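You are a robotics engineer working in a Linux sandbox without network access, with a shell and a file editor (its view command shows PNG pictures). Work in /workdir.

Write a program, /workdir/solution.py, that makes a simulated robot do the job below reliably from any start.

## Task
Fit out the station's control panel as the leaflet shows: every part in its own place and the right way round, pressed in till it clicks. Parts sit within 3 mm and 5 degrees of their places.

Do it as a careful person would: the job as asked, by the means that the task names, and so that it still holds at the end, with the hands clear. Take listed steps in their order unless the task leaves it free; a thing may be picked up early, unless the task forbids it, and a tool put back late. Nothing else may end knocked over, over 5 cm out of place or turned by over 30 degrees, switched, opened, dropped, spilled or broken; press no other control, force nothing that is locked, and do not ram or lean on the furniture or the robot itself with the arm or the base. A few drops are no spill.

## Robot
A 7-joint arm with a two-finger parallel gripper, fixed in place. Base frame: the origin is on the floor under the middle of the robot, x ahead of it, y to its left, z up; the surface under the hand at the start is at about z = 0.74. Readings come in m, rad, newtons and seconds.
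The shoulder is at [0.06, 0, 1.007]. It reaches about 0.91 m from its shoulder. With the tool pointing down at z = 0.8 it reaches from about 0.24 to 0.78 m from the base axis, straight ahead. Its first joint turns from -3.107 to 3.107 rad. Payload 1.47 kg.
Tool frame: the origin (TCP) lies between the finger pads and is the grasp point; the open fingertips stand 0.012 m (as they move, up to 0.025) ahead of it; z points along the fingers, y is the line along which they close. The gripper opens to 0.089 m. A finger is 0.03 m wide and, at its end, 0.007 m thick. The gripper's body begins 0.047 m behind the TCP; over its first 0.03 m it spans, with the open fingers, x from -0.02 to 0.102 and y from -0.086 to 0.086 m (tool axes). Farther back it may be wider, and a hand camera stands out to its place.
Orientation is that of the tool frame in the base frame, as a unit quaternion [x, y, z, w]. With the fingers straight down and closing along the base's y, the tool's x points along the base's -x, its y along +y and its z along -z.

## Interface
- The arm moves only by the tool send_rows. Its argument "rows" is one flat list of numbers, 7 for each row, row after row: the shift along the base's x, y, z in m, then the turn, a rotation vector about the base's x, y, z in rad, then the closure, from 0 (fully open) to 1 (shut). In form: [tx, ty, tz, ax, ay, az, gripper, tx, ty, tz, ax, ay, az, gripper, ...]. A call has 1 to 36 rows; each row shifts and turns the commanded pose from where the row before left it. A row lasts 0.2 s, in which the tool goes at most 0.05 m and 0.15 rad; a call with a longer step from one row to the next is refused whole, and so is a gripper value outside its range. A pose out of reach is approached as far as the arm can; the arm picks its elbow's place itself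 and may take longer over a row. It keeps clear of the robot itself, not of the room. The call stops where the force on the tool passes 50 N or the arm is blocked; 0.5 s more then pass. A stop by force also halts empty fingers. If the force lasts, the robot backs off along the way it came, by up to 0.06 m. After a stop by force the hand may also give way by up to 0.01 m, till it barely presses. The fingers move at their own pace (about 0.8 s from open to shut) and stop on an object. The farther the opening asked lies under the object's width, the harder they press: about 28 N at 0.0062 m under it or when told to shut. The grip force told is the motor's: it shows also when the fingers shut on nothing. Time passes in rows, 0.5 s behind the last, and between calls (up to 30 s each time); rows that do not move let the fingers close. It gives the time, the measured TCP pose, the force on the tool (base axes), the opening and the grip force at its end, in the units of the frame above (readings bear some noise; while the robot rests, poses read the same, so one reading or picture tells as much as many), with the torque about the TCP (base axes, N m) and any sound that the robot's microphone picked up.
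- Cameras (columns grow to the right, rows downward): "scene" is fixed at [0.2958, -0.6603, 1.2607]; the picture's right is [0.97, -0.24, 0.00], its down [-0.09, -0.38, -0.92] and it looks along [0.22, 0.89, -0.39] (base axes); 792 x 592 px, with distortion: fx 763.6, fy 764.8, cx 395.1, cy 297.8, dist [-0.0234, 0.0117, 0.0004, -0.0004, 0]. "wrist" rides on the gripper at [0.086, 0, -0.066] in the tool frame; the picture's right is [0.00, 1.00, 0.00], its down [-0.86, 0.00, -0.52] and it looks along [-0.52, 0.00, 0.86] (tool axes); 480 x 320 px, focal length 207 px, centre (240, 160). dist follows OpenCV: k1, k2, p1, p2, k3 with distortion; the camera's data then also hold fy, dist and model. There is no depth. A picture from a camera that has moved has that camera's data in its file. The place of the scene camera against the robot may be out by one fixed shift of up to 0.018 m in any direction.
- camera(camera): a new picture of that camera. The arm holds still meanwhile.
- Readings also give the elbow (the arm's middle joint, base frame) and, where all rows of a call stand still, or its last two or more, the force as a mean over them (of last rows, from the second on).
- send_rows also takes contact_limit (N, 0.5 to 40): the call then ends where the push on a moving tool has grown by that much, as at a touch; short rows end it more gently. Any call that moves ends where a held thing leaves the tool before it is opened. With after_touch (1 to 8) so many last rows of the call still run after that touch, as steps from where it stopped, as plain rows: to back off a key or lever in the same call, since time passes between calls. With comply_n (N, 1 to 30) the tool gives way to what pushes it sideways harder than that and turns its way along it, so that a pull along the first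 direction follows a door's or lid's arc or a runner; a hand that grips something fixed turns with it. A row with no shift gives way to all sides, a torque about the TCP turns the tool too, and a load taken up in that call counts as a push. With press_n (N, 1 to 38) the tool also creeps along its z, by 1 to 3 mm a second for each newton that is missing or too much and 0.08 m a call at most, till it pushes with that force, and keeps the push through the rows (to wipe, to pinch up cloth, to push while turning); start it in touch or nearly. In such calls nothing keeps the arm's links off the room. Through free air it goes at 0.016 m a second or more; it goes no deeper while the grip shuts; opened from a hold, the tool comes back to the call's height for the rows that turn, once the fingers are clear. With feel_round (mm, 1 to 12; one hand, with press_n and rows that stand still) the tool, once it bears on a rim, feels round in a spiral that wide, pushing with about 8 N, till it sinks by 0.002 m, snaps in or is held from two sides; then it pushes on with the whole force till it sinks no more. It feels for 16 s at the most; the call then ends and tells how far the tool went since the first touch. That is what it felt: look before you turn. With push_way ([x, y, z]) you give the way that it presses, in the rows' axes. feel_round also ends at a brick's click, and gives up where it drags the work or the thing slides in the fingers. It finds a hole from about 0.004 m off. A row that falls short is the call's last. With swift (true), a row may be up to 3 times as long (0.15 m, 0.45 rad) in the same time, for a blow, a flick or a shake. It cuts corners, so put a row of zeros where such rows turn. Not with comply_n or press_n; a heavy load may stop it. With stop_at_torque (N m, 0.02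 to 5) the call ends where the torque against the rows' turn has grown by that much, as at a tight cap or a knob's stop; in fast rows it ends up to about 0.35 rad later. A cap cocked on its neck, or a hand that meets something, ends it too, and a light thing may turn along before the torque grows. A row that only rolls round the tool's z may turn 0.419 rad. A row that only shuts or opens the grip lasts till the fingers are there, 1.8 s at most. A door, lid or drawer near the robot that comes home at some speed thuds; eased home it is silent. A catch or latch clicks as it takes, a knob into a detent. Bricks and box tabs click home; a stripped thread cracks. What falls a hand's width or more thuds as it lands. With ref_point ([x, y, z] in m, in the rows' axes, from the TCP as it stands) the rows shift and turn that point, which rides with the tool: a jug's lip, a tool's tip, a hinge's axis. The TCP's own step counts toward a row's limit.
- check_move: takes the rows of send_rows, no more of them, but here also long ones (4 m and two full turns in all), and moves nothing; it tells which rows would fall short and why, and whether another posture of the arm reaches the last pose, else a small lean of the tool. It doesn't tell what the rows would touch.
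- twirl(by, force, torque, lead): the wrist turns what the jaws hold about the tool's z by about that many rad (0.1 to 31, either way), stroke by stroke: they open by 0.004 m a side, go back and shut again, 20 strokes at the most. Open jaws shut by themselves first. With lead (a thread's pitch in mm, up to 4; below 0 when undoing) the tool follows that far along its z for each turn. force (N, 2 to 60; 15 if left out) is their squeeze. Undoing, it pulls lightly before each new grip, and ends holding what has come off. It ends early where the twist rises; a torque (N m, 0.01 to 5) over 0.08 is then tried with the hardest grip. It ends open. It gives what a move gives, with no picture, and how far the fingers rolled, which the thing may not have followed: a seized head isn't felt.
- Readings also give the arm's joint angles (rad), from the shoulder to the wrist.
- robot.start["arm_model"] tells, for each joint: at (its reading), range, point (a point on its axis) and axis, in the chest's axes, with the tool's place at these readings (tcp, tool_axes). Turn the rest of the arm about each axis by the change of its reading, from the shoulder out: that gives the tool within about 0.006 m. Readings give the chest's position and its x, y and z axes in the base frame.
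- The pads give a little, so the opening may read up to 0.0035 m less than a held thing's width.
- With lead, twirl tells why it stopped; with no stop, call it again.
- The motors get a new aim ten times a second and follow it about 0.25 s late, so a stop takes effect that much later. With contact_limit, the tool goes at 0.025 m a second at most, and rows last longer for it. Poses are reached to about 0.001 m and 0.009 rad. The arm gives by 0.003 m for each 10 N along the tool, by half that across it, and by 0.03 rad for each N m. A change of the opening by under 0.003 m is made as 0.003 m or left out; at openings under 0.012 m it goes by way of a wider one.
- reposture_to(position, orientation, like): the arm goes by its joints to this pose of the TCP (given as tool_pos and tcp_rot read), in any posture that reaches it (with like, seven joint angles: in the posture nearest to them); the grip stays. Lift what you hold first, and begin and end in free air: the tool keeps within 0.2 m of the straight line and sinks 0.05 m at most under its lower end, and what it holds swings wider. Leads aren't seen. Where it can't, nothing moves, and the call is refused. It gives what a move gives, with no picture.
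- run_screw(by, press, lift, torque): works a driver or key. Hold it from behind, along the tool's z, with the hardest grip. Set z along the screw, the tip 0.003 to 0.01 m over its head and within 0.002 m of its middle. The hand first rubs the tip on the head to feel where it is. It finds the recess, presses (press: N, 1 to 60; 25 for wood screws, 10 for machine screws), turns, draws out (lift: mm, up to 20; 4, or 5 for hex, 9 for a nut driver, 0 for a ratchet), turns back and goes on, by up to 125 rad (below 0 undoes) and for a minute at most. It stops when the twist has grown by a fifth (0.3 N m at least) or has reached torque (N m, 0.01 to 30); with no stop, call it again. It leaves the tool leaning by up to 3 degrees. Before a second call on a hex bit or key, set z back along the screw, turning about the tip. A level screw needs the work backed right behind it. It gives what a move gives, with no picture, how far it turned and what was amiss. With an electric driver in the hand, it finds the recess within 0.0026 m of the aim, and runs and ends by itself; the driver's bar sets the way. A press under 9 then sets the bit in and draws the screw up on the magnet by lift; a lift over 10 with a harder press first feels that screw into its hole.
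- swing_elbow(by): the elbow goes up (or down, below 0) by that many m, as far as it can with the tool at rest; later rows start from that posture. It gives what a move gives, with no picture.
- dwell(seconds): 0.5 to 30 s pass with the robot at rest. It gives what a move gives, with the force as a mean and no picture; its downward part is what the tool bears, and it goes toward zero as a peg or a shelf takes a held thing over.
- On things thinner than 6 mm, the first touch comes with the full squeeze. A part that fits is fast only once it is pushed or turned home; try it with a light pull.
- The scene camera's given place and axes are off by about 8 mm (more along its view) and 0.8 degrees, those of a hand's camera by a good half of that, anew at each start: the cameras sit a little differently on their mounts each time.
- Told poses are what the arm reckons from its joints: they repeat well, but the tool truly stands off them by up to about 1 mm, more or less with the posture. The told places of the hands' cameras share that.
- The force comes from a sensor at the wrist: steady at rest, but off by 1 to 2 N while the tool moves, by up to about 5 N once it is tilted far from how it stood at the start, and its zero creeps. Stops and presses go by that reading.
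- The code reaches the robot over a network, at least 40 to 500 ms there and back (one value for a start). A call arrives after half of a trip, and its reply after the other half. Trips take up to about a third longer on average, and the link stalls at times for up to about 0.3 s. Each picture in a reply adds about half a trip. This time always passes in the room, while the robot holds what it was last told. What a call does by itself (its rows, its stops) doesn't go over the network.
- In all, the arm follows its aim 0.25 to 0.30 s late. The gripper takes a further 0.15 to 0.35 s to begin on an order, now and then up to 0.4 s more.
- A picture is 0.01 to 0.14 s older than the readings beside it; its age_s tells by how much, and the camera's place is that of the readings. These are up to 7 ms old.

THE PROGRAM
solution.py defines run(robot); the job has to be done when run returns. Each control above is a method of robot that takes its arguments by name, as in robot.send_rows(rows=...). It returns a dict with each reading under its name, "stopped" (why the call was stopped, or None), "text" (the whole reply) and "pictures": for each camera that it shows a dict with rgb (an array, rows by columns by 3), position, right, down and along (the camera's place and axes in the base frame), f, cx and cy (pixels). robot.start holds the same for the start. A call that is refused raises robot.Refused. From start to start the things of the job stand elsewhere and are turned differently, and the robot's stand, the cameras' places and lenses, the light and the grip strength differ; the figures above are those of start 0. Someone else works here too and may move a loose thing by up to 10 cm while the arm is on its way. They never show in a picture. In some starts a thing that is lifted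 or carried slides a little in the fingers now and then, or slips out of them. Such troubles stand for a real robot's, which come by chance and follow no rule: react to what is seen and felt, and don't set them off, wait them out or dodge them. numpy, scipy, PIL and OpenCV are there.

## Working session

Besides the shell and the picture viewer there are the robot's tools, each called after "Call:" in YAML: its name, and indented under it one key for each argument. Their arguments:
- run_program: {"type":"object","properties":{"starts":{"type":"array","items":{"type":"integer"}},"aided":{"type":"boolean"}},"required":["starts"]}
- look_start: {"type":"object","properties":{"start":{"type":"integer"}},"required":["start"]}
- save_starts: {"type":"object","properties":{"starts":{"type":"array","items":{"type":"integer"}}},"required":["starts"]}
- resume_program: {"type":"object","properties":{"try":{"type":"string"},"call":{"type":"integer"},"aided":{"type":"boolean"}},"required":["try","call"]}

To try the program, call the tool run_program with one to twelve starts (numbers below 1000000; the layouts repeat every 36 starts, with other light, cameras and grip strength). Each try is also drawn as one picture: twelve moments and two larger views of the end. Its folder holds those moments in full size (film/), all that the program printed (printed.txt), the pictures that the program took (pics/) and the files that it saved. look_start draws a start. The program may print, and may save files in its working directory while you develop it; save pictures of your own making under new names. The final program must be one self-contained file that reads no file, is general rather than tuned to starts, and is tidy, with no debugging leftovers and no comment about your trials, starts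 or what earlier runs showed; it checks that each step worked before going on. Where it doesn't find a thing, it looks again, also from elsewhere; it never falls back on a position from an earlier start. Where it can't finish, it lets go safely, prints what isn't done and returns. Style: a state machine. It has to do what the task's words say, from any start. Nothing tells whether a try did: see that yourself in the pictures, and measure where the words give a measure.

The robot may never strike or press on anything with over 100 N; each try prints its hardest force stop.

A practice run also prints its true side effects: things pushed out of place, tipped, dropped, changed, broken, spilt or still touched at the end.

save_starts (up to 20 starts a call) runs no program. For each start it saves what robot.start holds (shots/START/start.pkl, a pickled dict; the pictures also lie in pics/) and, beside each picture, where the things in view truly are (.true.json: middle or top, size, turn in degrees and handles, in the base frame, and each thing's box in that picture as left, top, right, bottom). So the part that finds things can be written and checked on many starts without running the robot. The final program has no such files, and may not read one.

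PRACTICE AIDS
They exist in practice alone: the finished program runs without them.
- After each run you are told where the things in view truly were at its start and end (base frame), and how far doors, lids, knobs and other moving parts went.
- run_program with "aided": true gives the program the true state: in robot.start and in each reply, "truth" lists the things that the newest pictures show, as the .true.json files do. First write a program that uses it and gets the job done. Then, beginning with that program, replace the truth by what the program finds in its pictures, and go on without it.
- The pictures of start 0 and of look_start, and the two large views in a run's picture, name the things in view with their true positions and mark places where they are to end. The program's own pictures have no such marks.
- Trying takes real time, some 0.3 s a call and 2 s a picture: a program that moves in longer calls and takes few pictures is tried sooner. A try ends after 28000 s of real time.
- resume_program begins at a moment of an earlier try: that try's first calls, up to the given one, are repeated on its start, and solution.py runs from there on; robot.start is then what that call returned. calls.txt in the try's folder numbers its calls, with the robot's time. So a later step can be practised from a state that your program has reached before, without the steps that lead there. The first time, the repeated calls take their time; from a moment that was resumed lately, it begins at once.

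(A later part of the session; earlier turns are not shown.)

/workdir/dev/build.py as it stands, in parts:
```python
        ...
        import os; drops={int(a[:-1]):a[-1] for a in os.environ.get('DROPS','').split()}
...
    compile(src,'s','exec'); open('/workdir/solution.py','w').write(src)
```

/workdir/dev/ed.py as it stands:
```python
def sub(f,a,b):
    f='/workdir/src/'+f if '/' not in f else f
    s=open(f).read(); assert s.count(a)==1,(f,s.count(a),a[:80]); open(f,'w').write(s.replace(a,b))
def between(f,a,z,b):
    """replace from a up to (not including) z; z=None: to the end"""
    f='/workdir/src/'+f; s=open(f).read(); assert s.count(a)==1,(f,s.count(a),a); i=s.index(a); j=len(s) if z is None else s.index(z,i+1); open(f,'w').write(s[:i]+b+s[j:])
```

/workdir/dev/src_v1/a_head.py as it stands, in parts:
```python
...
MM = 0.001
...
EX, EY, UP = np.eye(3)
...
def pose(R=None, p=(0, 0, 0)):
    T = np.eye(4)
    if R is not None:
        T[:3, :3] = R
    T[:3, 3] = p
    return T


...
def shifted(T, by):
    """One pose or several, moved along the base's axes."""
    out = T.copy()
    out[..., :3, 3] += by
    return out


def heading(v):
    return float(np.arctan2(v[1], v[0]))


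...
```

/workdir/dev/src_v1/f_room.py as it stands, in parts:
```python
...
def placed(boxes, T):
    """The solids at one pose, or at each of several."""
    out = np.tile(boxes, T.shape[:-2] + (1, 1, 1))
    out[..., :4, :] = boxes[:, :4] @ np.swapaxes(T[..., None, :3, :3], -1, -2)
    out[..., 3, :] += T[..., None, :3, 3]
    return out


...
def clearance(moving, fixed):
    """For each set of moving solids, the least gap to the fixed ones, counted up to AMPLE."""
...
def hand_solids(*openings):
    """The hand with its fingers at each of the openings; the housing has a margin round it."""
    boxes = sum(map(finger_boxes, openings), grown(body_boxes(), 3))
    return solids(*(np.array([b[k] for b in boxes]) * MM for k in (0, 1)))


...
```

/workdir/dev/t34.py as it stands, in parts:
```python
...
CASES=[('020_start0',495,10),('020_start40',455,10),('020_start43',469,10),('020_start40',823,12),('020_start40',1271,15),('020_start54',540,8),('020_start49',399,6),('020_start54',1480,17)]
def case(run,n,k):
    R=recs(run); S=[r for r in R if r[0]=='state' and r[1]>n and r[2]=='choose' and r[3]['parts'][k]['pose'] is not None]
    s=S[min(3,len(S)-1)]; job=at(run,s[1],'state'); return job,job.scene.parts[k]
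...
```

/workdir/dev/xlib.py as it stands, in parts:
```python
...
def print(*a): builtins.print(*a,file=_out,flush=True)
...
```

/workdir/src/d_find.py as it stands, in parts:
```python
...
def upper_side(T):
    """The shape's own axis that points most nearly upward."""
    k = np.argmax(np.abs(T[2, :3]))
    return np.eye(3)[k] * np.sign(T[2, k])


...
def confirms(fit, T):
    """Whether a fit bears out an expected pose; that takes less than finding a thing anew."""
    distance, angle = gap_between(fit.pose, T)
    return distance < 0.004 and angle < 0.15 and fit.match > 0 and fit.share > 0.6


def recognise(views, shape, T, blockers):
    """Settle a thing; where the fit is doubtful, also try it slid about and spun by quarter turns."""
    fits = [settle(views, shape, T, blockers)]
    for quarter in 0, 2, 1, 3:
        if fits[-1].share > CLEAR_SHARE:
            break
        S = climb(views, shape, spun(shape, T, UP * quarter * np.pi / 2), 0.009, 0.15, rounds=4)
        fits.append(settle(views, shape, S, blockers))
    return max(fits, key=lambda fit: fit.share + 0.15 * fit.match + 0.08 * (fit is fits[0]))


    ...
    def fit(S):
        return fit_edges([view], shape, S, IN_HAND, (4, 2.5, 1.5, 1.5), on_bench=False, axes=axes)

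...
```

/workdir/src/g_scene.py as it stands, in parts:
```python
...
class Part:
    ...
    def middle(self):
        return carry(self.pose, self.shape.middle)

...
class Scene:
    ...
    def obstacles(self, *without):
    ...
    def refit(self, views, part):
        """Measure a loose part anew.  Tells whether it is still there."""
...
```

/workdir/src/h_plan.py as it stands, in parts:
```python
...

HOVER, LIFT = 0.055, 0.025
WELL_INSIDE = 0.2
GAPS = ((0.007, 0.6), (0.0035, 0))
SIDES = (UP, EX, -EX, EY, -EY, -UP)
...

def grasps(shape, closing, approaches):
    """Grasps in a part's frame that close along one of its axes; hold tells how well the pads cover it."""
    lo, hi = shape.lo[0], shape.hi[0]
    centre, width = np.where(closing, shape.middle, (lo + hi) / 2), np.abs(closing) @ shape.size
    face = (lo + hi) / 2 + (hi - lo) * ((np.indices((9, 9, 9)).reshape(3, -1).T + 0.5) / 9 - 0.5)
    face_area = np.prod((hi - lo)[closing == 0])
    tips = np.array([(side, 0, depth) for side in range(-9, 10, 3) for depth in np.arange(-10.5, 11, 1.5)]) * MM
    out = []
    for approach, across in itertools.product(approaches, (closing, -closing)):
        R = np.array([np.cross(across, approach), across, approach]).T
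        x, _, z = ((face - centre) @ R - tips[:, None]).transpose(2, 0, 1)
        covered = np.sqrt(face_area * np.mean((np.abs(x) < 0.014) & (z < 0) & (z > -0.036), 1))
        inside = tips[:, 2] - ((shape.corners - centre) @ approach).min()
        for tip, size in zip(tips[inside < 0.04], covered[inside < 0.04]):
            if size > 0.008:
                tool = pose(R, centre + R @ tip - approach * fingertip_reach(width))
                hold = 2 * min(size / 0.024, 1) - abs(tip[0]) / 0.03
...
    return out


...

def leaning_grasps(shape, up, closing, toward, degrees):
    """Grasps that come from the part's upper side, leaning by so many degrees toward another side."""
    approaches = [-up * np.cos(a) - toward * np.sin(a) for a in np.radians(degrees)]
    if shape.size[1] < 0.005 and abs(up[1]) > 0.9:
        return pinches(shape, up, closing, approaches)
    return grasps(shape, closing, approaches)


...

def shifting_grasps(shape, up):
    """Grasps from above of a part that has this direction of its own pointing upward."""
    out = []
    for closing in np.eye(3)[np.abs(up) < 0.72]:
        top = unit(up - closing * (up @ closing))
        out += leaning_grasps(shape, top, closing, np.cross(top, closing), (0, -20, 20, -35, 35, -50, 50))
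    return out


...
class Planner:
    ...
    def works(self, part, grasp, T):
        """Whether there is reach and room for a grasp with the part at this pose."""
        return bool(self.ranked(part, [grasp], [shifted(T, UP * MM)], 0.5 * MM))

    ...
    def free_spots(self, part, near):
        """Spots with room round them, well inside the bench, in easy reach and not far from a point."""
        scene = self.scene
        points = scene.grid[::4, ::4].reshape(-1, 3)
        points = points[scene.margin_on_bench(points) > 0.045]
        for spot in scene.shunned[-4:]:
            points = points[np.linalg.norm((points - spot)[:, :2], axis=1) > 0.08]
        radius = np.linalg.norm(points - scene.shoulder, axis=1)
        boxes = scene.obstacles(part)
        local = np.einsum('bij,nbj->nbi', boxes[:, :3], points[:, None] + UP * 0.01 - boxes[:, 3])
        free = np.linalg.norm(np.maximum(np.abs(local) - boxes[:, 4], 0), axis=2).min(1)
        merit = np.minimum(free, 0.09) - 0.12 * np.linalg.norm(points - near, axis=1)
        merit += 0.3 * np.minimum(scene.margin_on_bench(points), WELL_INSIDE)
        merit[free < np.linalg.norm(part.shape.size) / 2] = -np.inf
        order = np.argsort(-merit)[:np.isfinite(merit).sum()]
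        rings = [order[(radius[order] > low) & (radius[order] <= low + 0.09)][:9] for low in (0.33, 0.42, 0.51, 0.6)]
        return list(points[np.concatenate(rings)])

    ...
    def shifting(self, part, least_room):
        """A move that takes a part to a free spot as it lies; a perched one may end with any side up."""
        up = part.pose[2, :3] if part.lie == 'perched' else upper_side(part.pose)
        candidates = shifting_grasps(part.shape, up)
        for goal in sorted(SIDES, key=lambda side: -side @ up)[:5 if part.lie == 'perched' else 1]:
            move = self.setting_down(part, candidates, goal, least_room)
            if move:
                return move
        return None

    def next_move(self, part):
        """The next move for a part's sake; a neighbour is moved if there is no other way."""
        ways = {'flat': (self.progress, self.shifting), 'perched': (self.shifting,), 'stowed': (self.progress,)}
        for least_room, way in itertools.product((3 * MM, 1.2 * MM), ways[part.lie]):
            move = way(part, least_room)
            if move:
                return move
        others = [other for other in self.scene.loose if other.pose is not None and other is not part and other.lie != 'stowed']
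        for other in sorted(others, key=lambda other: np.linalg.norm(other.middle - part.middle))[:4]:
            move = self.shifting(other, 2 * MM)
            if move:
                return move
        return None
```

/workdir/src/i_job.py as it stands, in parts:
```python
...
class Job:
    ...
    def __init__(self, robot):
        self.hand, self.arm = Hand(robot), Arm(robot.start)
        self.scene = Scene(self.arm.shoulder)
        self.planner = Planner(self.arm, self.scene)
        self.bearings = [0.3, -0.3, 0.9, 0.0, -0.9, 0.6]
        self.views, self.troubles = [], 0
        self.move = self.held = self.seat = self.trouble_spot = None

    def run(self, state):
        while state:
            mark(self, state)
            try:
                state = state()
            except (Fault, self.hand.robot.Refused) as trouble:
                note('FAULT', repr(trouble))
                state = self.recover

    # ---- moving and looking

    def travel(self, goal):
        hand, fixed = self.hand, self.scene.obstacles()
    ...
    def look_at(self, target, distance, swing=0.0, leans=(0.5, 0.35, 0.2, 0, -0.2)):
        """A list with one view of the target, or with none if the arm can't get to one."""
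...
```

```bash
cd /workdir && python - <<'E'
import sys; sys.path.insert(0,'/workdir/dev')
from ed import sub,between
sub('h_plan.py','''def grasps(shape, closing, approaches):
    """Grasps in a part's frame that close along one of its axes; hold tells how well the pads cover it."""''',
'''def grasps(shape, closing, approaches, leeway=9):
    """Grasps in a part's frame that close along one of its axes, up to about leeway (mm) off its middle.

    hold tells how well the pads cover the part.
    """''')
sub('h_plan.py',"    tips = np.array([(side, 0, depth) for side in range(-9, 10, 3) for depth in np.arange(-10.5, 11, 1.5)]) * MM\n",
"    tips = MM * np.array([(side, 0, depth) for side in range(-leeway, leeway + 1, 3)\n                          for depth in np.arange(-leeway - 1.5, 11, 1.5)])\n")
sub('h_plan.py',"def leaning_grasps(shape, up, closing, toward, degrees):","def leaning_grasps(shape, up, closing, toward, degrees, leeway=9):")
sub('h_plan.py',"    return grasps(shape, closing, approaches)\n","    return grasps(shape, closing, approaches, leeway)\n")
sub('h_plan.py',"def shifting_grasps(shape, up):","def shifting_grasps(shape, up, leeway):")
sub('h_plan.py',"(0, -20, 20, -35, 35, -50, 50))","(0, -20, 20, -35, 35, -50, 50), leeway)")
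sub('h_plan.py',"candidates = shifting_grasps(part.shape, up)","candidates = shifting_grasps(part.shape, up, 9 if least_room > 2 * MM else 21)")
sub('h_plan.py',"WELL_INSIDE = 0.2\n","WELL_INSIDE, ELBOW_ROOM = 0.2, 0.1\n")
sub('h_plan.py',"axis=1) > 0.08]","axis=1) > ELBOW_ROOM]")
between('h_plan.py',"    def next_move(",None,'''    def own_move(self, part, least_room):
        ways = {'flat': (self.progress, self.shifting), 'perched': (self.shifting,), 'stowed': (self.progress,)}
        return next(filter(None, (way(part, least_room) for way in ways[part.lie])), None)

    def clearing(self, part):
        """A move that takes a close neighbour away from a part."""
        others = [other for other in self.scene.loose if other is not part and other.pose is not None
                  and other.lie != 'stowed' and np.linalg.norm(other.middle - part.middle) < 0.9 * ELBOW_ROOM]
        others.sort(key=lambda other: np.linalg.norm(other.middle - part.middle))
        self.scene.shunned.append(part.middle)
        return next(filter(None, (self.shifting(other, 2 * MM) for other in others)), None)

    def next_move(self, part):
        """The next move for a part's sake, with as much room round the hand as can be had."""
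        return (self.own_move(part, 3 * MM) or self.own_move(part, 1.2 * MM)
                or self.clearing(part) or self.own_move(part, LEAST_ROOM))
''')
sub('h_plan.py',"HOVER, LIFT = 0.055, 0.025","HOVER, LIFT, LEAST_ROOM = 0.055, 0.025, 0.2 * MM")
sub('h_plan.py',"[shifted(T, UP * MM)], 0.5 * MM))","[shifted(T, UP * MM)], LEAST_ROOM))")
sub('d_find.py',"fit.match > 0 and fit.share > 0.6","fit.match > -0.7 and fit.share > 0.55")
sub('d_find.py',"fit.share + 0.15 * fit.match + 0.08 * (fit is fits[0]))","fit.share + 0.15 * min(fit.match - fits[0].match, 0.5) + 0.08 * (fit is fits[0]))")
sub('i_job.py','''        self.trouble_spot = None
        return self.choose
''','''        self.trouble_spot = None
        fallen = scene.card in wanted and scene.card.pose is not None and scene.card.lie != 'stowed'
        return self.read_card if fallen else self.choose

    def read_card(self):
        """Look at a fallen card's faces, to tell its top end by the print."""
        card = self.scene.card
        facing = heading(card.pose[:3, 1]) - heading(card.middle - self.arm.shoulder)
        views = [view for swing in (facing, facing + np.pi)
                 for view in self.look_at(card.middle, 0.2, swing, (-0.35, -0.15, 0.1))]
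        if views:
            self.scene.refit(views, card)
        return self.choose
''')
E
cat > dev/t36.py <<'E'
from t34 import *
for run,n,k in CASES[:7]:
    job,p=case(run,n,k); pl=job.planner; t=time.time(); out=''
    for i in range(7):
        m=pl.next_move(p)
        if m is None: out+=' STUCK'; break
        T=m.part.pose@m.grasp.tool; room=clearance(placed(hand_solids(m.grasp.opening,m.grasp.width),T[None]),job.scene.obstacles(m.part))[0]
        out+=f" | {'' if m.part is p else m.part.name} hold {m.grasp.hold:.1f} room {1000*room:.1f} -> {None if m.place is None else upper_side(m.place).astype(int)}"
        if m.place is None: break
        m.part.pose=m.place; m.part.lie='flat'
    print(run,p.name[:12],out,round(time.time()-t,1))
E
python dev/t36.py
```

```text
020_start0 memory card  |  hold 0.3 room 8.7 -> [0 1 0] |  hold -0.2 room 20.0 -> [0 0 1] |  hold 3.1 room 20.0 -> None 1.6
020_start40 memory card  |  hold -0.6 room 3.4 -> [0 1 0] |  hold -0.2 room 10.1 -> [0 0 1] |  hold 3.1 room 20.0 -> None 1.4
020_start43 memory card  |  hold 0.4 room 1.8 -> [0 1 0] |  hold -0.2 room 20.0 -> [0 0 1] |  hold 3.1 room 20.0 -> None 1.6
020_start40 relay 2  |  hold 0.7 room 0.4 -> [-1  0  0] |  hold 2.1 room 20.0 -> [0 0 1] |  hold 3.6 room 20.0 -> None 15.4
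020_start40 purple fuse   STUCK 6.1
020_start54 terminal blo  |  hold 1.2 room 0.5 -> [1 0 0] |  hold 1.4 room 20.0 -> [0 0 1] |  hold 2.4 room 20.0 -> None 5.3
020_start49 terminal blo  |  hold 1.0 room 20.0 -> [0 1 0] |  hold 2.1 room 20.0 -> [0 0 1] |  hold 2.4 room 20.0 -> None 4.9
```

```bash
cd /workdir && ls && ls dev src && wc -l src/*.py && cat dev/build.py
```

```text
dev
pics
runs
shots
solution.py
src
start0
tools_a.py
v
dev:
build.py
cal.pkl
col.pkl
crop.py
drops.py
ds.py
dv.py
e1.py
e2.py
e3.py
e4.py
e5.py
e6.py
e7.py
ed.py
final_v1.py
geo.py
inhand.pkl
kin.py
leaf.pkl
mont.py
odd.py
pic.py
pic2.py
plugs.py
raw.py
scene0.pkl
scene15.pkl
scene18.pkl
scene3.pkl
scene6.pkl
scene9.pkl
seg.sh
slips.py
slips2.py
src_v1
sum.py
survey.py
t1.py
t10.py
t11.py
t12.py
t13.py
t14.py
t15.py
t16.py
t17.py
t18.py
t19.py
t2.py
t20.py
t21.py
t22.py
t23.py
t24.py
t25.py
t3.py
t30.py
t31.py
t32.py
t33.py
t34.py
t35.py
t36.py
t4.py
t5.py
t6.py
t7.py
t8.py
t9.py
ways.pkl
wrap.py
xlib.py

src:
a_head.py
b_shapes.py
c_vision.py
d_find.py
e_arm.py
f_room.py
g_scene.py
h_plan.py
i_job.py
   70 src/a_head.py
  201 src/b_shapes.py
  260 src/c_vision.py
  223 src/d_find.py
  169 src/e_arm.py
  118 src/f_room.py
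  288 src/g_scene.py
  233 src/h_plan.py
  378 src/i_job.py
 1940 total
"""build.py dev [stop] | resume RUN CALL [STATE] [stop] | final"""
import sys,glob,re,pickle,base64
src=''.join(open(f).read() for f in sorted(glob.glob('/workdir/src/*.py')))
def records(run):
    f=open(f"/workdir/runs/{run}/log.pkl",'rb')
    while True:
        try: yield pickle.load(f)
        except Exception: return
if __name__=='__main__':
    mode=sys.argv[1]
    if mode=='final':
        src=re.sub(r'(?m)^ *(note|mark)\(.*\n','',src).replace(' as trouble:',':')
    else:
        first,res,stop=0,None,0
        if mode=='resume':
            R=list(records(sys.argv[2])); first=int(sys.argv[3])
            st=[r for r in R if r[0]=='state' and r[1]==first and (len(sys.argv)<5 or sys.argv[4] in('-',r[2]))][0]
            res=base64.b64encode(pickle.dumps(dict(st[3],state=st[2],start=R[0][2]))).decode()
            if len(sys.argv)>5: stop=int(sys.argv[5])
        elif len(sys.argv)>2: stop=int(sys.argv[2])
        import os; drops={int(a[:-1]):a[-1] for a in os.environ.get('DROPS','').split()}
        src+=f'\n_DROPS={drops}; _CHANCE={os.environ.get("CHANCE",1)}; _SEED={os.environ.get("SEED",0)}; _FIRST={first}; _STOP={stop}; _RESUME={res!r}\n'+open('/workdir/dev/wrap.py').read()
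    compile(src,'s','exec'); open('/workdir/solution.py','w').write(src)
```

```bash
cd /workdir && cat src/i_job.py
```

```text
# ---------------------------------------------------------------- the job

# Where to look, in the panel's frame: x, y, and for close looks the hand's turn and leans.
SURVEY = ((-0.4, -0.1), (-0.3, 0.08), (-0.17, -0.13), (0, 0.06), (0.17, -0.13), (0.3, 0.08), (0.43, -0.1))
FARTHER = ((0.5, 0.15), (0.2, 0.2), (-0.2, 0.2), (-0.5, 0.15), (0, -0.16))
CLOSE_LOOKS = ((0.06, -0.02, -1.6, (0, 0.2)), (-0.05, -0.02, -1.6, (0.45, 0.2, 0)), (0, -0.02, 0, (0, 0.2)),
               (0.05, -0.02, 1.6, (0.45, 0.2, 0)), (-0.06, -0.02, 1.6, (0, 0.2)))
MOST_SETBACKS, MOST_TROUBLES = 9, 60
ALL_SIDES = (EX, EY, UP, -UP)
ON_PANEL = (0.002, 0.002, 0.0002, 0.0005, 0.0005, 0.003)
TRIAL_SHIFTS = (0, -1.1 * MM, 1.1 * MM)


class Job:
    """The state machine.  Each state does one step, checks it, and returns the next state."""

    def __init__(self, robot):
        self.hand, self.arm = Hand(robot), Arm(robot.start)
        self.scene = Scene(self.arm.shoulder)
        self.planner = Planner(self.arm, self.scene)
        self.bearings = [0.3, -0.3, 0.9, 0.0, -0.9, 0.6]
        self.views, self.troubles = [], 0
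        self.move = self.held = self.seat = self.trouble_spot = None

    def run(self, state):
        while state:
            mark(self, state)
            try:
                state = state()
            except (Fault, self.hand.robot.Refused) as trouble:
                note('FAULT', repr(trouble))
                state = self.recover

    # ---- moving and looking

    def travel(self, goal):
        hand, fixed = self.hand, self.scene.obstacles()
        boxes, legs = hand_solids(hand.opening, FULL_OPENING * (1 - hand.closure)), None
        hand.lift_elbow()
        if self.held is not None:
            boxes = np.vstack([boxes, placed(self.move.part.solid, self.held)])
            legs = low_route(self.arm, hand.aim, goal, boxes, fixed)
            note('NO LOW ROUTE') if legs is None else None
        legs = legs or high_route(self.arm, hand.aim, goal, boxes, fixed)
        if legs is None:
            raise Fault('no clear way')
        stopped = hand.follow(legs)
        distance, angle = gap_between(hand.tool, goal)
        note('travel', len(legs), (distance, angle), hand.posture.round(2))
        if stopped or distance > 0.008 or angle > 0.06:
            raise Fault(stopped or 'fell short')

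    def rise(self, by):
        if self.hand.straight(shifted(self.hand.aim, UP * by), 0.03):
            raise Fault(self.hand.reply['stopped'])

    def look(self):
        return self.scene.prepare(self.hand.picture())

    def look_at(self, target, distance, swing=0.0, leans=(0.5, 0.35, 0.2, 0, -0.2)):
        """A list with one view of the target, or with none if the arm can't get to one."""
        tools = [viewing(target, distance, heading(target - self.arm.shoulder) + swing, lean) for lean in leans]
        postures, reached = self.arm.solve(tools)
        reached &= clearance(with_arm(self.arm, postures, hand_solids(FULL_OPENING)), self.scene.obstacles()) > 0.015
        if not reached.any():
            return []
        self.hand.set_opening(FULL_OPENING)
        self.travel(tools[np.argmax(reached)])
        return [self.look()]

    def on_panel(self, x, y):
        return carry(self.scene.panel, np.array([x, y, 0.0]))

    def check_grip(self, view):
        """Allow for a slide of the part in the fingers, and tell whether there was one."""
        held = find_slide(view, self.move.part.shape, self.held)
        if held is not None:
            self.held = held
            self.move = self.move._replace(grasp=self.move.grasp._replace(tool=inverse(held)))
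        return held is not None

    def let_go(self):
        """Open the fingers and rise clear of the part."""
        part, hand = self.move.part, self.hand
        part.pose, part.lie, self.held = hand.tool @ self.held, 'flat', None
        hand.set_opening(self.move.grasp.opening)
        hand.rest()
        self.rise(HOVER)

    # ---- states

    def find_panel(self):
        if not self.bearings:
            return self.finish
        hand, scene, bearing = self.hand, self.scene, self.bearings.pop(0)
        self.rise(max(BENCH_Z + 0.36 - hand.tool[2, 3], MM))
        goal = viewing(scene.shoulder + 0.5 * turn(UP * bearing) @ EX, 0.46, bearing, 0.35)
        posture = self.arm.solve([goal])[0][0]
        if not hand.reposture(goal, posture):
            for between in np.linspace(hand.posture, posture, 4)[1:]:
                T = self.arm.forward(between[None])[0][0]
                hand.reposture(shifted(T, UP * max(goal[2, 3] - T[2, 3], 0)), between)
        self.views = [hand.picture()]
        T, score = match_panel(self.views[0], scene.panel_shape)
        note('panel', T[:3, 3], score)
        if score < 0.48:
            return self.find_panel
        scene.panel = T
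        return self.survey

    def survey(self):
        scene = self.scene
        for x, y in SURVEY:
            self.views += self.look_at(self.on_panel(x, y), 0.28)
        scene.panel, share = fit_mount(self.views, scene.panel_shape, scene.panel, self.hand.mount, (8, 6, 5, 4, 3, 3))
        views = [scene.prepare(view) for view in self.views]
        scene.leaflet = find_leaflet(showing(views, self.on_panel(0, 0.17), 4), scene.panel)
        note('survey', share, None if scene.leaflet is None else (inverse(scene.panel) @ scene.leaflet)[:3, 3])
        return self.calibrate

    def calibrate(self):
        scene, wide = self.scene, list(self.views)
        for x, y, swing, leans in CLOSE_LOOKS:
            self.views += self.look_at(self.on_panel(x, y), 0.21, swing, leans)
        scene.panel, share = fit_mount(self.views[1:], scene.panel_shape, scene.panel, self.hand.mount,
                                       (6, 4, 3, 2, 2, 1.5))
        note('calibrate', share, scene.panel[:3, 3])
        if share < 0.55:
            self.hand.mount[:] = NOMINAL_MOUNT
            return self.find_panel
        scene.map_bench([scene.prepare(view) for view in wide])
        scene.locate([scene.prepare(view) for view in self.views], (EX,))
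        self.views = []
        return self.choose

    def choose(self):
        scene = self.scene
        for part in scene.loose:
            if part.setbacks > MOST_SETBACKS or (part.host and part.host.given_up):
                part.give_up()
        if not scene.loose:
            return self.finish
        part = scene.loose[0]
        if part.pose is None or any(other.last_seen is not None for other in scene.lost):
            return self.search
        self.move = self.planner.next_move(part)
        part.setbacks += 0.3 if self.move else 2
        if self.move is None:
            self.trouble_spot = part.middle
            return self.search
        return self.inspect

    def hover(self):
        part, grasp, _ = self.move
        note('move', part.name, part.lie, upper_side(part.pose), 'plug' if self.move.place is None else upper_side(self.move.place), grasp.hold)
        self.hand.set_opening(grasp.opening)
        self.travel(withdrawn(part.pose @ grasp.tool, HOVER))

    def inspect(self):
        scene, part, believed = self.scene, self.move.part, self.move.part.pose
        self.hover()
        views = [self.look()]
        scene.review(views, part)
        if not scene.refit(views, part) or any(other.last_seen is not None for other in scene.lost):
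            return self.choose
        distance, angle = gap_between(believed, part.pose)
        if distance > 0.005 or angle > 0.15:
            return self.choose
        if not self.planner.works(part, self.move.grasp, part.pose):
            return self.choose
        return self.take

    def take(self):
        (part, grasp, _), hand = self.move, self.hand
        goal = part.pose @ grasp.tool
        hand.follow([([withdrawn(goal, 0.045), goal], 0.005)], contact_limit=6)
        note('down', 1000 * (hand.tool[:3, 3] - goal[:3, 3]), gap_between(hand.tool, goal)[1])
        if gap_between(hand.tool, goal)[0] > 3 * MM:
            raise Fault('a finger met something')
        if grasp.dip:
            hand.straight(withdrawn(goal, -grasp.dip), 0.6 * MM, contact_limit=2.5)
            note('dip', 1000 * (hand.tool[:3, 3] - goal[:3, 3]), hand.reply['stopped'], hand.reply['wrist_force'])
        hand.set_opening(grasp.width - 8 * MM)
        hand.rest()
        note('width', hand.opening, grasp.width, hand.reply['grasp_force'])
        if not self.is_holding():
            hand.set_opening(max(grasp.opening, hand.opening + 6 * MM))
            hand.rest()
            raise Fault('the fingers did not close on the part')
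        self.held = self.centred(inverse(hand.tool) @ part.pose)
        part.pose = part.last_seen = part.former_pose = None
        self.rise(LIFT)
        return self.align if self.move.place is None else self.set_down

    def centred(self, held):
        """How a part sits once the fingers have pushed it to their middle and square to them."""
        shape = self.move.part.shape
        face = held[:3, np.argmax(np.abs(held[1, :3]))]
        held = spun(shape, held, np.cross(face, EY) * np.sign(face[1]))
        return shifted(held, -EY * carry(held, shape.middle)[1])

    def is_holding(self):
        width = self.move.grasp.width
        return max(width - 5 * MM, MM) < self.hand.opening < width + 3.5 * MM

    def set_down(self):
        (part, _, place), hand = self.move, self.hand
        self.travel(shifted(place @ inverse(self.held), UP * LIFT))
        if self.check_grip(self.look()) and not self.planner.works(part, self.move.grasp, place):
            return self.put_away
        goal = place @ inverse(self.held)
        above = shifted(goal, UP * max(hand.aim[2, 3] - goal[2, 3] - 0.005, 3 * MM))
        if not hand.follow([([above, shifted(goal, UP * 3 * MM)], 0.005)], contact_limit=6):
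            hand.straight(shifted(goal, -UP * 2 * MM), MM, contact_limit=3)
        note('placed', 1000 * (hand.tool[:3, 3] - goal[:3, 3]), bool(hand.reply['stopped']), hand.reply['wrist_force'])
        if hand.tool[2, 3] - goal[2, 3] > 6 * MM or not self.is_holding():
            raise Fault('the part did not reach the bench')
        self.let_go()
        part.pose = shifted(place, -UP * (lowest(placed(part.solid, place)) - BENCH_Z))
        return self.choose

    def put_away(self):
        """Find a new place on the bench for the held part, to take it afresh from there."""
        part, grasp, _ = self.move
        part.setbacks += 0.5
        place = self.planner.any_place(part, grasp, self.hand.tool[:3, 3])
        if place is None or part.setbacks > 2 * MOST_SETBACKS:
            return self.finish
        self.move = Move(part, grasp, place)
        return self.set_down

    def align(self):
        """Bring the held part just over its seat, measuring both in the same picture."""
        part, hand, scene = self.move.part, self.hand, self.scene
        self.seat, assembly = scene.seat_of(part), scene.assembly(part)
        self.travel(shifted(self.seat, UP * (scene.height_round(part) + 0.012)) @ inverse(self.held))
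        for _ in range(4):
            view = self.look()
            self.check_grip(view)
            if abs(self.held[2, 2]) < np.cos(0.1) or not self.planner.works(part, self.move.grasp, scene.seat_of(part)):
                self.rise(0.02)
                return self.put_away
            panel, share = fit_edges([view], assembly, scene.panel, ON_PANEL, (3, 2, 1.5),
                                     [(part.shape, view.tool @ self.held)])
            if share > 0.4:
                self.seat = blend(scene.seat_of(part), scene.seat_of(part, panel), 0.6)
            off = inverse(self.seat) @ hand.tool @ self.held
            note('seat', 1000 * (self.seat[:3, 3] - scene.seat_of(part)[:3, 3]), share, 'off', 1000 * off[:3, 3], np.degrees(turn_of(off[:3, :3])))
            if off[2, 3] < part.depth + 6 * MM and np.linalg.norm(off[:2, 3]) < 1.5 * MM:
                break
            goal = shifted(self.seat, UP * (part.depth + 3.5 * MM)) @ inverse(self.held)
            above = shifted(goal, UP * max(hand.aim[2, 3] - goal[2, 3] - 0.005, 0))
            if hand.follow([([above, goal], 0.005)], contact_limit=6):
                raise Fault('the part met something over its seat')
        return self.plug

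    def plug(self):
        """Lower the part into its socket and press ever harder till it clicks, unless it stands on the rim."""
        part, hand = self.move.part, self.hand
        goal = self.seat @ pose(None, EX * TRIAL_SHIFTS[part.misses % 3]) @ inverse(self.held)
        hand.clicked, heights = False, [np.inf]
        hand.follow([([shifted(goal, UP * (part.depth + 1.5 * MM)), shifted(goal, -UP * MM)], 0.002)], contact_limit=4)
        note('touch', 1000 * (inverse(self.seat) @ hand.tool @ self.held)[:3, 3], hand.clicked)
        for force in 10, 18, 27, 36:
            if hand.clicked or not self.is_holding():
                break
            hand.rest(5, press_n=force, comply_n=4)
            note('press', force, 1000 * (inverse(self.seat) @ hand.tool @ self.held)[:3, 3], np.degrees(turn_of((inverse(self.seat) @ hand.tool @ self.held)[:3, :3])), hand.reply['wrist_force'], hand.clicked)
            heights.append(hand.tool[2, 3] - goal[2, 3])
            if heights[-1] > max(heights[-2] - 0.5 * MM, 2.5 * MM):
                break
        if not self.is_holding():
            raise Fault('the part has left the fingers')
        for force in force / 2, 4:
            hand.rest(3, press_n=force, comply_n=3)
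        note('eased', 1000 * (inverse(self.seat) @ hand.tool @ self.held)[:3, 3], np.degrees(turn_of((inverse(self.seat) @ hand.tool @ self.held)[:3, :3])), hand.reply['wrist_force'])
        return self.release if hand.clicked else self.try_pull

    def try_pull(self):
        """No click was heard: a part that resists a light pull at its full depth is fast all the same."""
        part, hand = self.move.part, self.hand
        deep = (hand.tool @ self.held)[2, 3] - self.seat[2, 3] < 1.5 * MM
        resists = hand.straight(shifted(hand.aim, UP * (part.depth + 0.006)), 0.002, contact_limit=9)
        note('pull', deep, resists)
        if resists and deep and self.is_holding():
            return self.release
        part.setbacks, part.misses = part.setbacks + 0.7, part.misses + 1
        self.rise(self.scene.height_round(part))
        again = part.misses % 2 or part is self.scene.card
        return self.align if again and part.setbacks < MOST_SETBACKS else self.put_away

    def release(self):
        part, scene = self.move.part, self.scene
        self.let_go()
        view = self.look()
        scene.expect([view], part)
        match = judge([view], part.shape, self.seat)[0]
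        note('verify', match)
        if match < 0:
            part.lose()
        else:
            part.pose, part.fitted = scene.seat_of(part), True
        return self.choose

    def search(self):
        """Look round where something went wrong, then over the whole bench while parts are missing."""
        scene = self.scene
        wanted = [part for part in scene.lost if part.last_seen is not None or part is scene.loose[0]]
        spots = [part.last_seen for part in wanted if part.last_seen is not None] + [self.trouble_spot]
        spot = next((spot for spot in spots if spot is not None), scene.panel[:3, 3]) * (1, 1, 0) + UP * BENCH_Z
        views = self.look_at(spot, 0.32) + [view for swing in (1.3, -1.3)
                                            for view in self.look_at(spot, 0.32, swing, (0, 0.2, -0.2, 0.4))]
        scene.review(views)
        for part in scene.loose:
            if part.pose is not None and np.linalg.norm(part.middle - spot) < 0.12 and showing(views, part.middle, 3):
                scene.refit(showing(views, part.middle, 3), part)
        scene.locate(views, ALL_SIDES, spot)
        for target in sorted((self.on_panel(x, y) for x, y in SURVEY + FARTHER), key=lambda p: np.linalg.norm(p - spot)):
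            if not any(part.last_seen is not None or part in wanted for part in scene.lost):
                break
            new = self.look_at(target, 0.28)
            scene.review(new)
            views += new
            scene.locate(views, ALL_SIDES, target)
        for part in scene.lost:
            part.last_seen, part.setbacks = None, part.setbacks + 3
        self.trouble_spot = None
        fallen = scene.card in wanted and scene.card.pose is not None and scene.card.lie != 'stowed'
        return self.read_card if fallen else self.choose

    def read_card(self):
        """Look at a fallen card's faces, to tell its top end by the print."""
        card = self.scene.card
        facing = heading(card.pose[:3, 1]) - heading(card.middle - self.arm.shoulder)
        views = [view for swing in (facing, facing + np.pi)
                 for view in self.look_at(card.middle, 0.2, swing, (-0.35, -0.15, 0.1))]
        if views:
            self.scene.refit(views, card)
        return self.choose

    def recover(self):
        """After a fault: see whether the part is still held, and back off upward."""
        hand = self.hand
        self.troubles += 1
        if self.troubles > MOST_TROUBLES:
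            return self.finish
        hand.rest(2)
        self.trouble_spot = hand.tool[:3, 3]
        if self.move:
            self.move.part.setbacks += 0.7
        if self.held is not None and not self.is_holding():
            self.move.part.last_seen, self.held = self.trouble_spot, None
        elif self.held is not None and self.move.place is not None:
            self.scene.shunned.append(self.move.place[:3, 3])
        hand.straight(shifted(hand.aim, UP * np.clip(BENCH_Z + 0.2 - hand.aim[2, 3], MM, 0.08)), 0.02)
        if self.held is not None:
            return self.align if self.move.place is None and self.move.part.setbacks < 3 else self.put_away
        return self.find_panel if self.scene.bench is None else self.search

    def finish(self):
        """Lower whatever is still held till it touches and let go of it, then take the hand clear."""
        hand = self.hand
        undone = [part.name for part in self.scene.parts if not part.fitted]
        print('Not fitted: ' + ', '.join(undone) if undone else 'The panel is fitted out.')
        if self.held is not None:
            height = lowest(placed(self.move.part.solid, hand.tool @ self.held)) - BENCH_Z
            hand.straight(shifted(hand.aim, -UP * (height + MM)), 0.004, contact_limit=4)
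            hand.set_opening(self.move.grasp.opening)
            hand.rest()
        hand.straight(shifted(hand.aim, UP * np.clip(BENCH_Z + 0.25 - hand.aim[2, 3], MM, 0.15)), 0.03)
        return None


def run(robot):
    job = Job(robot)
    job.run(job.find_panel)
```

```bash
cd /workdir && cat src/a_head.py src/h_plan.py
```

```text
"""Fit out the control panel as its leaflet shows.

A state machine finds the panel and the loose parts with the wrist camera, by fitting box
models to its pictures.  Part by part, in the leaflet's order, it stands the part up on a
free spot of the bench, takes it from above, measures how it sits in the fingers, plugs it
in and presses it home.  Lengths are in metres, except in the shapes, which are in mm.
"""
import itertools
from collections import namedtuple

import cv2
import numpy as np
from scipy import ndimage
from scipy.spatial.transform import Rotation

MM = 0.001
BENCH_Z = 0.74
EX, EY, UP = np.eye(3)


# ---------------------------------------------------------------- poses

def unit(v):
    return v / (np.linalg.norm(v, axis=-1, keepdims=True) + 1e-12)


def turn(rotvec):
    return cv2.Rodrigues(np.asarray(rotvec, float))[0]


def turn_of(R):
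    return Rotation.from_matrix(R).as_rotvec()


def pose(R=None, p=(0, 0, 0)):
    T = np.eye(4)
    if R is not None:
        T[:3, :3] = R
    T[:3, 3] = p
    return T


def inverse(T):
    return pose(T[:3, :3].T, -T[:3, :3].T @ T[:3, 3])


def carry(T, points):
    return points @ T[:3, :3].T + T[:3, 3]


def shifted(T, by):
    """One pose or several, moved along the base's axes."""
    out = T.copy()
    out[..., :3, 3] += by
    return out


def heading(v):
    return float(np.arctan2(v[1], v[0]))


def wrap(angle):
    return (angle + np.pi) % (2 * np.pi) - np.pi


def gap_between(A, B):
    """Distance and angle between two poses."""
    cos = (np.sum(A[:3, :3] * B[:3, :3]) - 1) / 2
    return np.linalg.norm(A[:3, 3] - B[:3, 3]), np.arccos(np.clip(cos, -1, 1))



# ---------------------------------------------------------------- planning

HOVER, LIFT, LEAST_ROOM = 0.055, 0.025, 0.2 * MM
WELL_INSIDE, ELBOW_ROOM = 0.2, 0.1
GAPS = ((0.007, 0.6), (0.0035, 0))
SIDES = (UP, EX, -EX, EY, -EY, -UP)
Grasp = namedtuple('Grasp', 'tool width opening hold dip', defaults=[0.0])
Move = namedtuple('Move', 'part grasp place')


def grasps(shape, closing, approaches, leeway=9):
    """Grasps in a part's frame that close along one of its axes, up to about leeway (mm) off its middle.

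    hold tells how well the pads cover the part.
    """
    lo, hi = shape.lo[0], shape.hi[0]
    centre, width = np.where(closing, shape.middle, (lo + hi) / 2), np.abs(closing) @ shape.size
    face = (lo + hi) / 2 + (hi - lo) * ((np.indices((9, 9, 9)).reshape(3, -1).T + 0.5) / 9 - 0.5)
    face_area = np.prod((hi - lo)[closing == 0])
    tips = MM * np.array([(side, 0, depth) for side in range(-leeway, leeway + 1, 3)
                          for depth in np.arange(-leeway - 1.5, 11, 1.5)])
    out = []
    for approach, across in itertools.product(approaches, (closing, -closing)):
        R = np.array([np.cross(across, approach), across, approach]).T
        x, _, z = ((face - centre) @ R - tips[:, None]).transpose(2, 0, 1)
        covered = np.sqrt(face_area * np.mean((np.abs(x) < 0.014) & (z < 0) & (z > -0.036), 1))
        inside = tips[:, 2] - ((shape.corners - centre) @ approach).min()
        for tip, size in zip(tips[inside < 0.04], covered[inside < 0.04]):
            if size > 0.008:
                tool = pose(R, centre + R @ tip - approach * fingertip_reach(width))
                hold = 2 * min(size / 0.024, 1) - abs(tip[0]) / 0.03
                out += [Grasp(tool, width, width + 2 * gap, hold + bonus) for gap, bonus in GAPS]
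    return out


def pinches(shape, up, closing, approaches):
    """Grasps of a card by its edges: from just over it, the fingertips dip till they touch what it lies on."""
    width, face, out = np.abs(closing) @ shape.size, EY * np.sign(up[1]), []
    for approach, across in itertools.product(approaches, (closing, -closing)):
        R = np.array([np.cross(across, approach), across, approach]).T
        tilt = R[:, 0] @ face
        to_corner = -0.0155 * np.sign(tilt) * R[:, 0] * (abs(tilt) > 0.1)
        corner = shape.middle + 0.6 * to_corner * (1, 0, 1) + face * (shape.size[1] / 2 + MM)
        tool = pose(R, corner - to_corner - approach * fingertip_reach(width))
        out += [Grasp(tool, width, width + 2 * gap, bonus - abs(tilt), shape.size[1] + 2 * MM) for gap, bonus in GAPS]
    return out


def leaning_grasps(shape, up, closing, toward, degrees, leeway=9):
    """Grasps that come from the part's upper side, leaning by so many degrees toward another side."""
    approaches = [-up * np.cos(a) - toward * np.sin(a) for a in np.radians(degrees)]
    if shape.size[1] < 0.005 and abs(up[1]) > 0.9:
        return pinches(shape, up, closing, approaches)
    return grasps(shape, closing, approaches, leeway)


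def turning_grasps(shape, up, goal):
    """Grasps with which a part's side goal can be brought to the top."""
    return leaning_grasps(shape, up, np.cross(up, goal), goal, (30, 35, 45, 55, 60))


def shifting_grasps(shape, up, leeway):
    """Grasps from above of a part that has this direction of its own pointing upward."""
    out = []
    for closing in np.eye(3)[np.abs(up) < 0.72]:
        top = unit(up - closing * (up @ closing))
        out += leaning_grasps(shape, top, closing, np.cross(top, closing), (0, -20, 20, -35, 35, -50, 50), leeway)
    return out


def withdrawn(tools, by):
    """Tool poses raised by so much in the plane of their finger pads."""
    closing = tools[..., :3, 1]
    return shifted(tools, by * unit(UP - closing * closing[..., 2:]))


def above_bench(candidates, T):
    """The grasps that keep the hand off the bench with the part at this pose."""
    tools = T @ np.array([grasp.tool for grasp in candidates])
    kinds, keep = np.array([grasp.opening for grasp in candidates]), np.zeros(len(candidates), bool)
    for opening in np.unique(kinds):
        same = kinds == opening
        boxes = placed(hand_solids(opening, candidates[np.argmax(same)].width), tools[same])
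        keep[same] = lowest(boxes) > BENCH_Z + 2 * MM
    return list(itertools.compress(candidates, keep))


class Planner:
    """Chooses grasps, and places on the bench."""

    def __init__(self, arm, scene):
        self.arm, self.scene = arm, scene

    def comfort(self, candidates, tools, obstacles, least_room):
        """How good it is to come down to each tool pose with its grasp: -inf without reach or room."""
        postures, reached = self.arm.solve(tools)
        reached &= self.arm.solve(withdrawn(tools, HOVER))[1]
        kinds, room = np.array([grasp.opening for grasp in candidates]), np.full(len(tools), -1.0)
        for opening in np.unique(kinds[reached]):
            same = reached & (kinds == opening)
            boxes = with_arm(self.arm, postures[same], hand_solids(opening, candidates[np.argmax(same)].width))
            room[same] = np.minimum(clearance(boxes, obstacles), lowest(boxes[:, :len(body_boxes())]) - BENCH_Z)
        return np.where(room > least_room, 2 * np.minimum(room / 0.01, 1) - strain(postures), -np.inf)

    def ranked(self, part, candidates, poses, least_room):
        """The grasps that work with the part at each of the poses, the best first."""
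        obstacles = self.scene.obstacles(part)
        for T in poses:
            candidates = candidates and above_bench(candidates, T)
        if not candidates:
            return []
        tools = np.array([grasp.tool for grasp in candidates])
        merit = np.array([grasp.hold for grasp in candidates])
        for T in poses:
            merit += self.comfort(candidates, T @ tools, obstacles, least_room) / len(poses)
        return [candidates[i] for i in np.argsort(-merit) if np.isfinite(merit[i])]

    def works(self, part, grasp, T):
        """Whether there is reach and room for a grasp with the part at this pose."""
        return bool(self.ranked(part, [grasp], [shifted(T, UP * MM)], LEAST_ROOM))

    def plugging_grasps(self, part):
        """Grasps from above, rather with the camera on the side where the panel is still empty."""
        return [grasp._replace(hold=grasp.hold + grasp.tool[0, 0]) for grasp in grasps(part.shape, EY, [-UP])]

    def next_grasps(self, part, up):
        """A few grasps, one of which has to work for a part to get on from resting with this side up."""
        if up @ UP > 0:
            return self.ranked(part, self.plugging_grasps(part), [self.scene.seat_of(part)], MM)[:1]
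        goal = EY if up @ UP < 0 else UP
        found = turning_grasps(part.shape, up, goal)
        for side in up, goal:
            found = above_bench(found, resting(part.shape, side, 0, (0, 0)))
        kinds = {tuple(grasp.tool[:3, :3].ravel()): grasp for grasp in sorted(found, key=lambda grasp: grasp.hold)}
        return list(kinds.values())

    def free_spots(self, part, near):
        """Spots with room round them, well inside the bench, in easy reach and not far from a point."""
        scene = self.scene
        points = scene.grid[::4, ::4].reshape(-1, 3)
        points = points[scene.margin_on_bench(points) > 0.045]
        for spot in scene.shunned[-4:]:
            points = points[np.linalg.norm((points - spot)[:, :2], axis=1) > ELBOW_ROOM]
        radius = np.linalg.norm(points - scene.shoulder, axis=1)
        boxes = scene.obstacles(part)
        local = np.einsum('bij,nbj->nbi', boxes[:, :3], points[:, None] + UP * 0.01 - boxes[:, 3])
        free = np.linalg.norm(np.maximum(np.abs(local) - boxes[:, 4], 0), axis=2).min(1)
        merit = np.minimum(free, 0.09) - 0.12 * np.linalg.norm(points - near, axis=1)
        merit += 0.3 * np.minimum(scene.margin_on_bench(points), WELL_INSIDE)
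        merit[free < np.linalg.norm(part.shape.size) / 2] = -np.inf
        order = np.argsort(-merit)[:np.isfinite(merit).sum()]
        rings = [order[(radius[order] > low) & (radius[order] <= low + 0.09)][:9] for low in (0.33, 0.42, 0.51, 0.6)]
        return list(points[np.concatenate(rings)])

    def place_for(self, part, grasp, up, near, least_room, drop=0.0):
        """Where to set a part down, held so and with this side up, so that it can be taken on from there."""
        spots = self.free_spots(part, near)
        if not spots:
            return None
        obstacles = self.scene.obstacles(part)
        poses = np.array([resting(part.shape, up, yaw, at) for at in spots for yaw in np.radians(np.arange(0, 360, 15))])
        merit = self.comfort([grasp] * len(poses), shifted(poses, UP * drop) @ grasp.tool, obstacles, least_room)
        poses, merit = poses[np.isfinite(merit)], merit[np.isfinite(merit)]
        if not len(poses):
            return None
        onward = [self.comfort([other] * len(poses), poses @ other.tool, obstacles, least_room)
                  for other in self.next_grasps(part, up)]
        merit += np.max(onward or 0, 0) - 2 * np.linalg.norm(poses[:, :3, 3] - near, axis=1)
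        merit += 12 * np.minimum(self.scene.margin_on_bench(poses[:, :3, 3]), WELL_INSIDE)
        return shifted(poses[np.argmax(merit)], UP * drop) if np.isfinite(merit.max()) else None

    def any_place(self, part, grasp, near):
        """Where to set a part down however it is held: upright if possible, and from as low as possible."""
        for drop in 0, 0.002, 0.005, 0.01, 0.02:
            for up in SIDES:
                if above_bench([grasp], shifted(resting(part.shape, up, 0, (0, 0)), UP * drop)):
                    place = self.place_for(part, grasp, up, near, 2 * MM, drop)
                    if place is not None:
                        return place
        return None

    def setting_down(self, part, candidates, up, least_room):
        candidates = above_bench(candidates, resting(part.shape, up, 0, (0, 0)))
        tried = set()
        for grasp in self.ranked(part, candidates, [part.pose], least_room):
            kind = tuple(grasp.tool[:3, :3].ravel())
            if kind not in tried:
                tried.add(kind)
                place = self.place_for(part, grasp, up, part.middle, 0.006)
                if place is not None:
                    return Move(part, grasp, place)
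        return None

    def progress(self, part, least_room):
        """A move that plugs the part in (its place is None) or brings it a quarter turn nearer to upright."""
        up = upper_side(part.pose)
        if up @ UP > 0:
            found = self.ranked(part, self.plugging_grasps(part), [part.pose, self.scene.seat_of(part)], least_room)
            return Move(part, found[0], None) if found else None
        for goal in (EY, -EY, EX, -EX) if up @ UP < 0 else (UP,):
            move = self.setting_down(part, turning_grasps(part.shape, up, goal), goal, least_room)
            if move:
                return move
        return None

    def shifting(self, part, least_room):
        """A move that takes a part to a free spot as it lies; a perched one may end with any side up."""
        up = part.pose[2, :3] if part.lie == 'perched' else upper_side(part.pose)
        candidates = shifting_grasps(part.shape, up, 9 if least_room > 2 * MM else 21)
        for goal in sorted(SIDES, key=lambda side: -side @ up)[:5 if part.lie == 'perched' else 1]:
            move = self.setting_down(part, candidates, goal, least_room)
            if move:
                return move
        return None

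    def own_move(self, part, least_room):
        ways = {'flat': (self.progress, self.shifting), 'perched': (self.shifting,), 'stowed': (self.progress,)}
        return next(filter(None, (way(part, least_room) for way in ways[part.lie])), None)

    def clearing(self, part):
        """A move that takes a close neighbour away from a part."""
        others = [other for other in self.scene.loose if other is not part and other.pose is not None
                  and other.lie != 'stowed' and np.linalg.norm(other.middle - part.middle) < 0.9 * ELBOW_ROOM]
        others.sort(key=lambda other: np.linalg.norm(other.middle - part.middle))
        self.scene.shunned.append(part.middle)
        return next(filter(None, (self.shifting(other, 2 * MM) for other in others)), None)

    def next_move(self, part):
        """The next move for a part's sake, with as much room round the hand as can be had."""
        return (self.own_move(part, 3 * MM) or self.own_move(part, 1.2 * MM)
                or self.clearing(part) or self.own_move(part, LEAST_ROOM))
```

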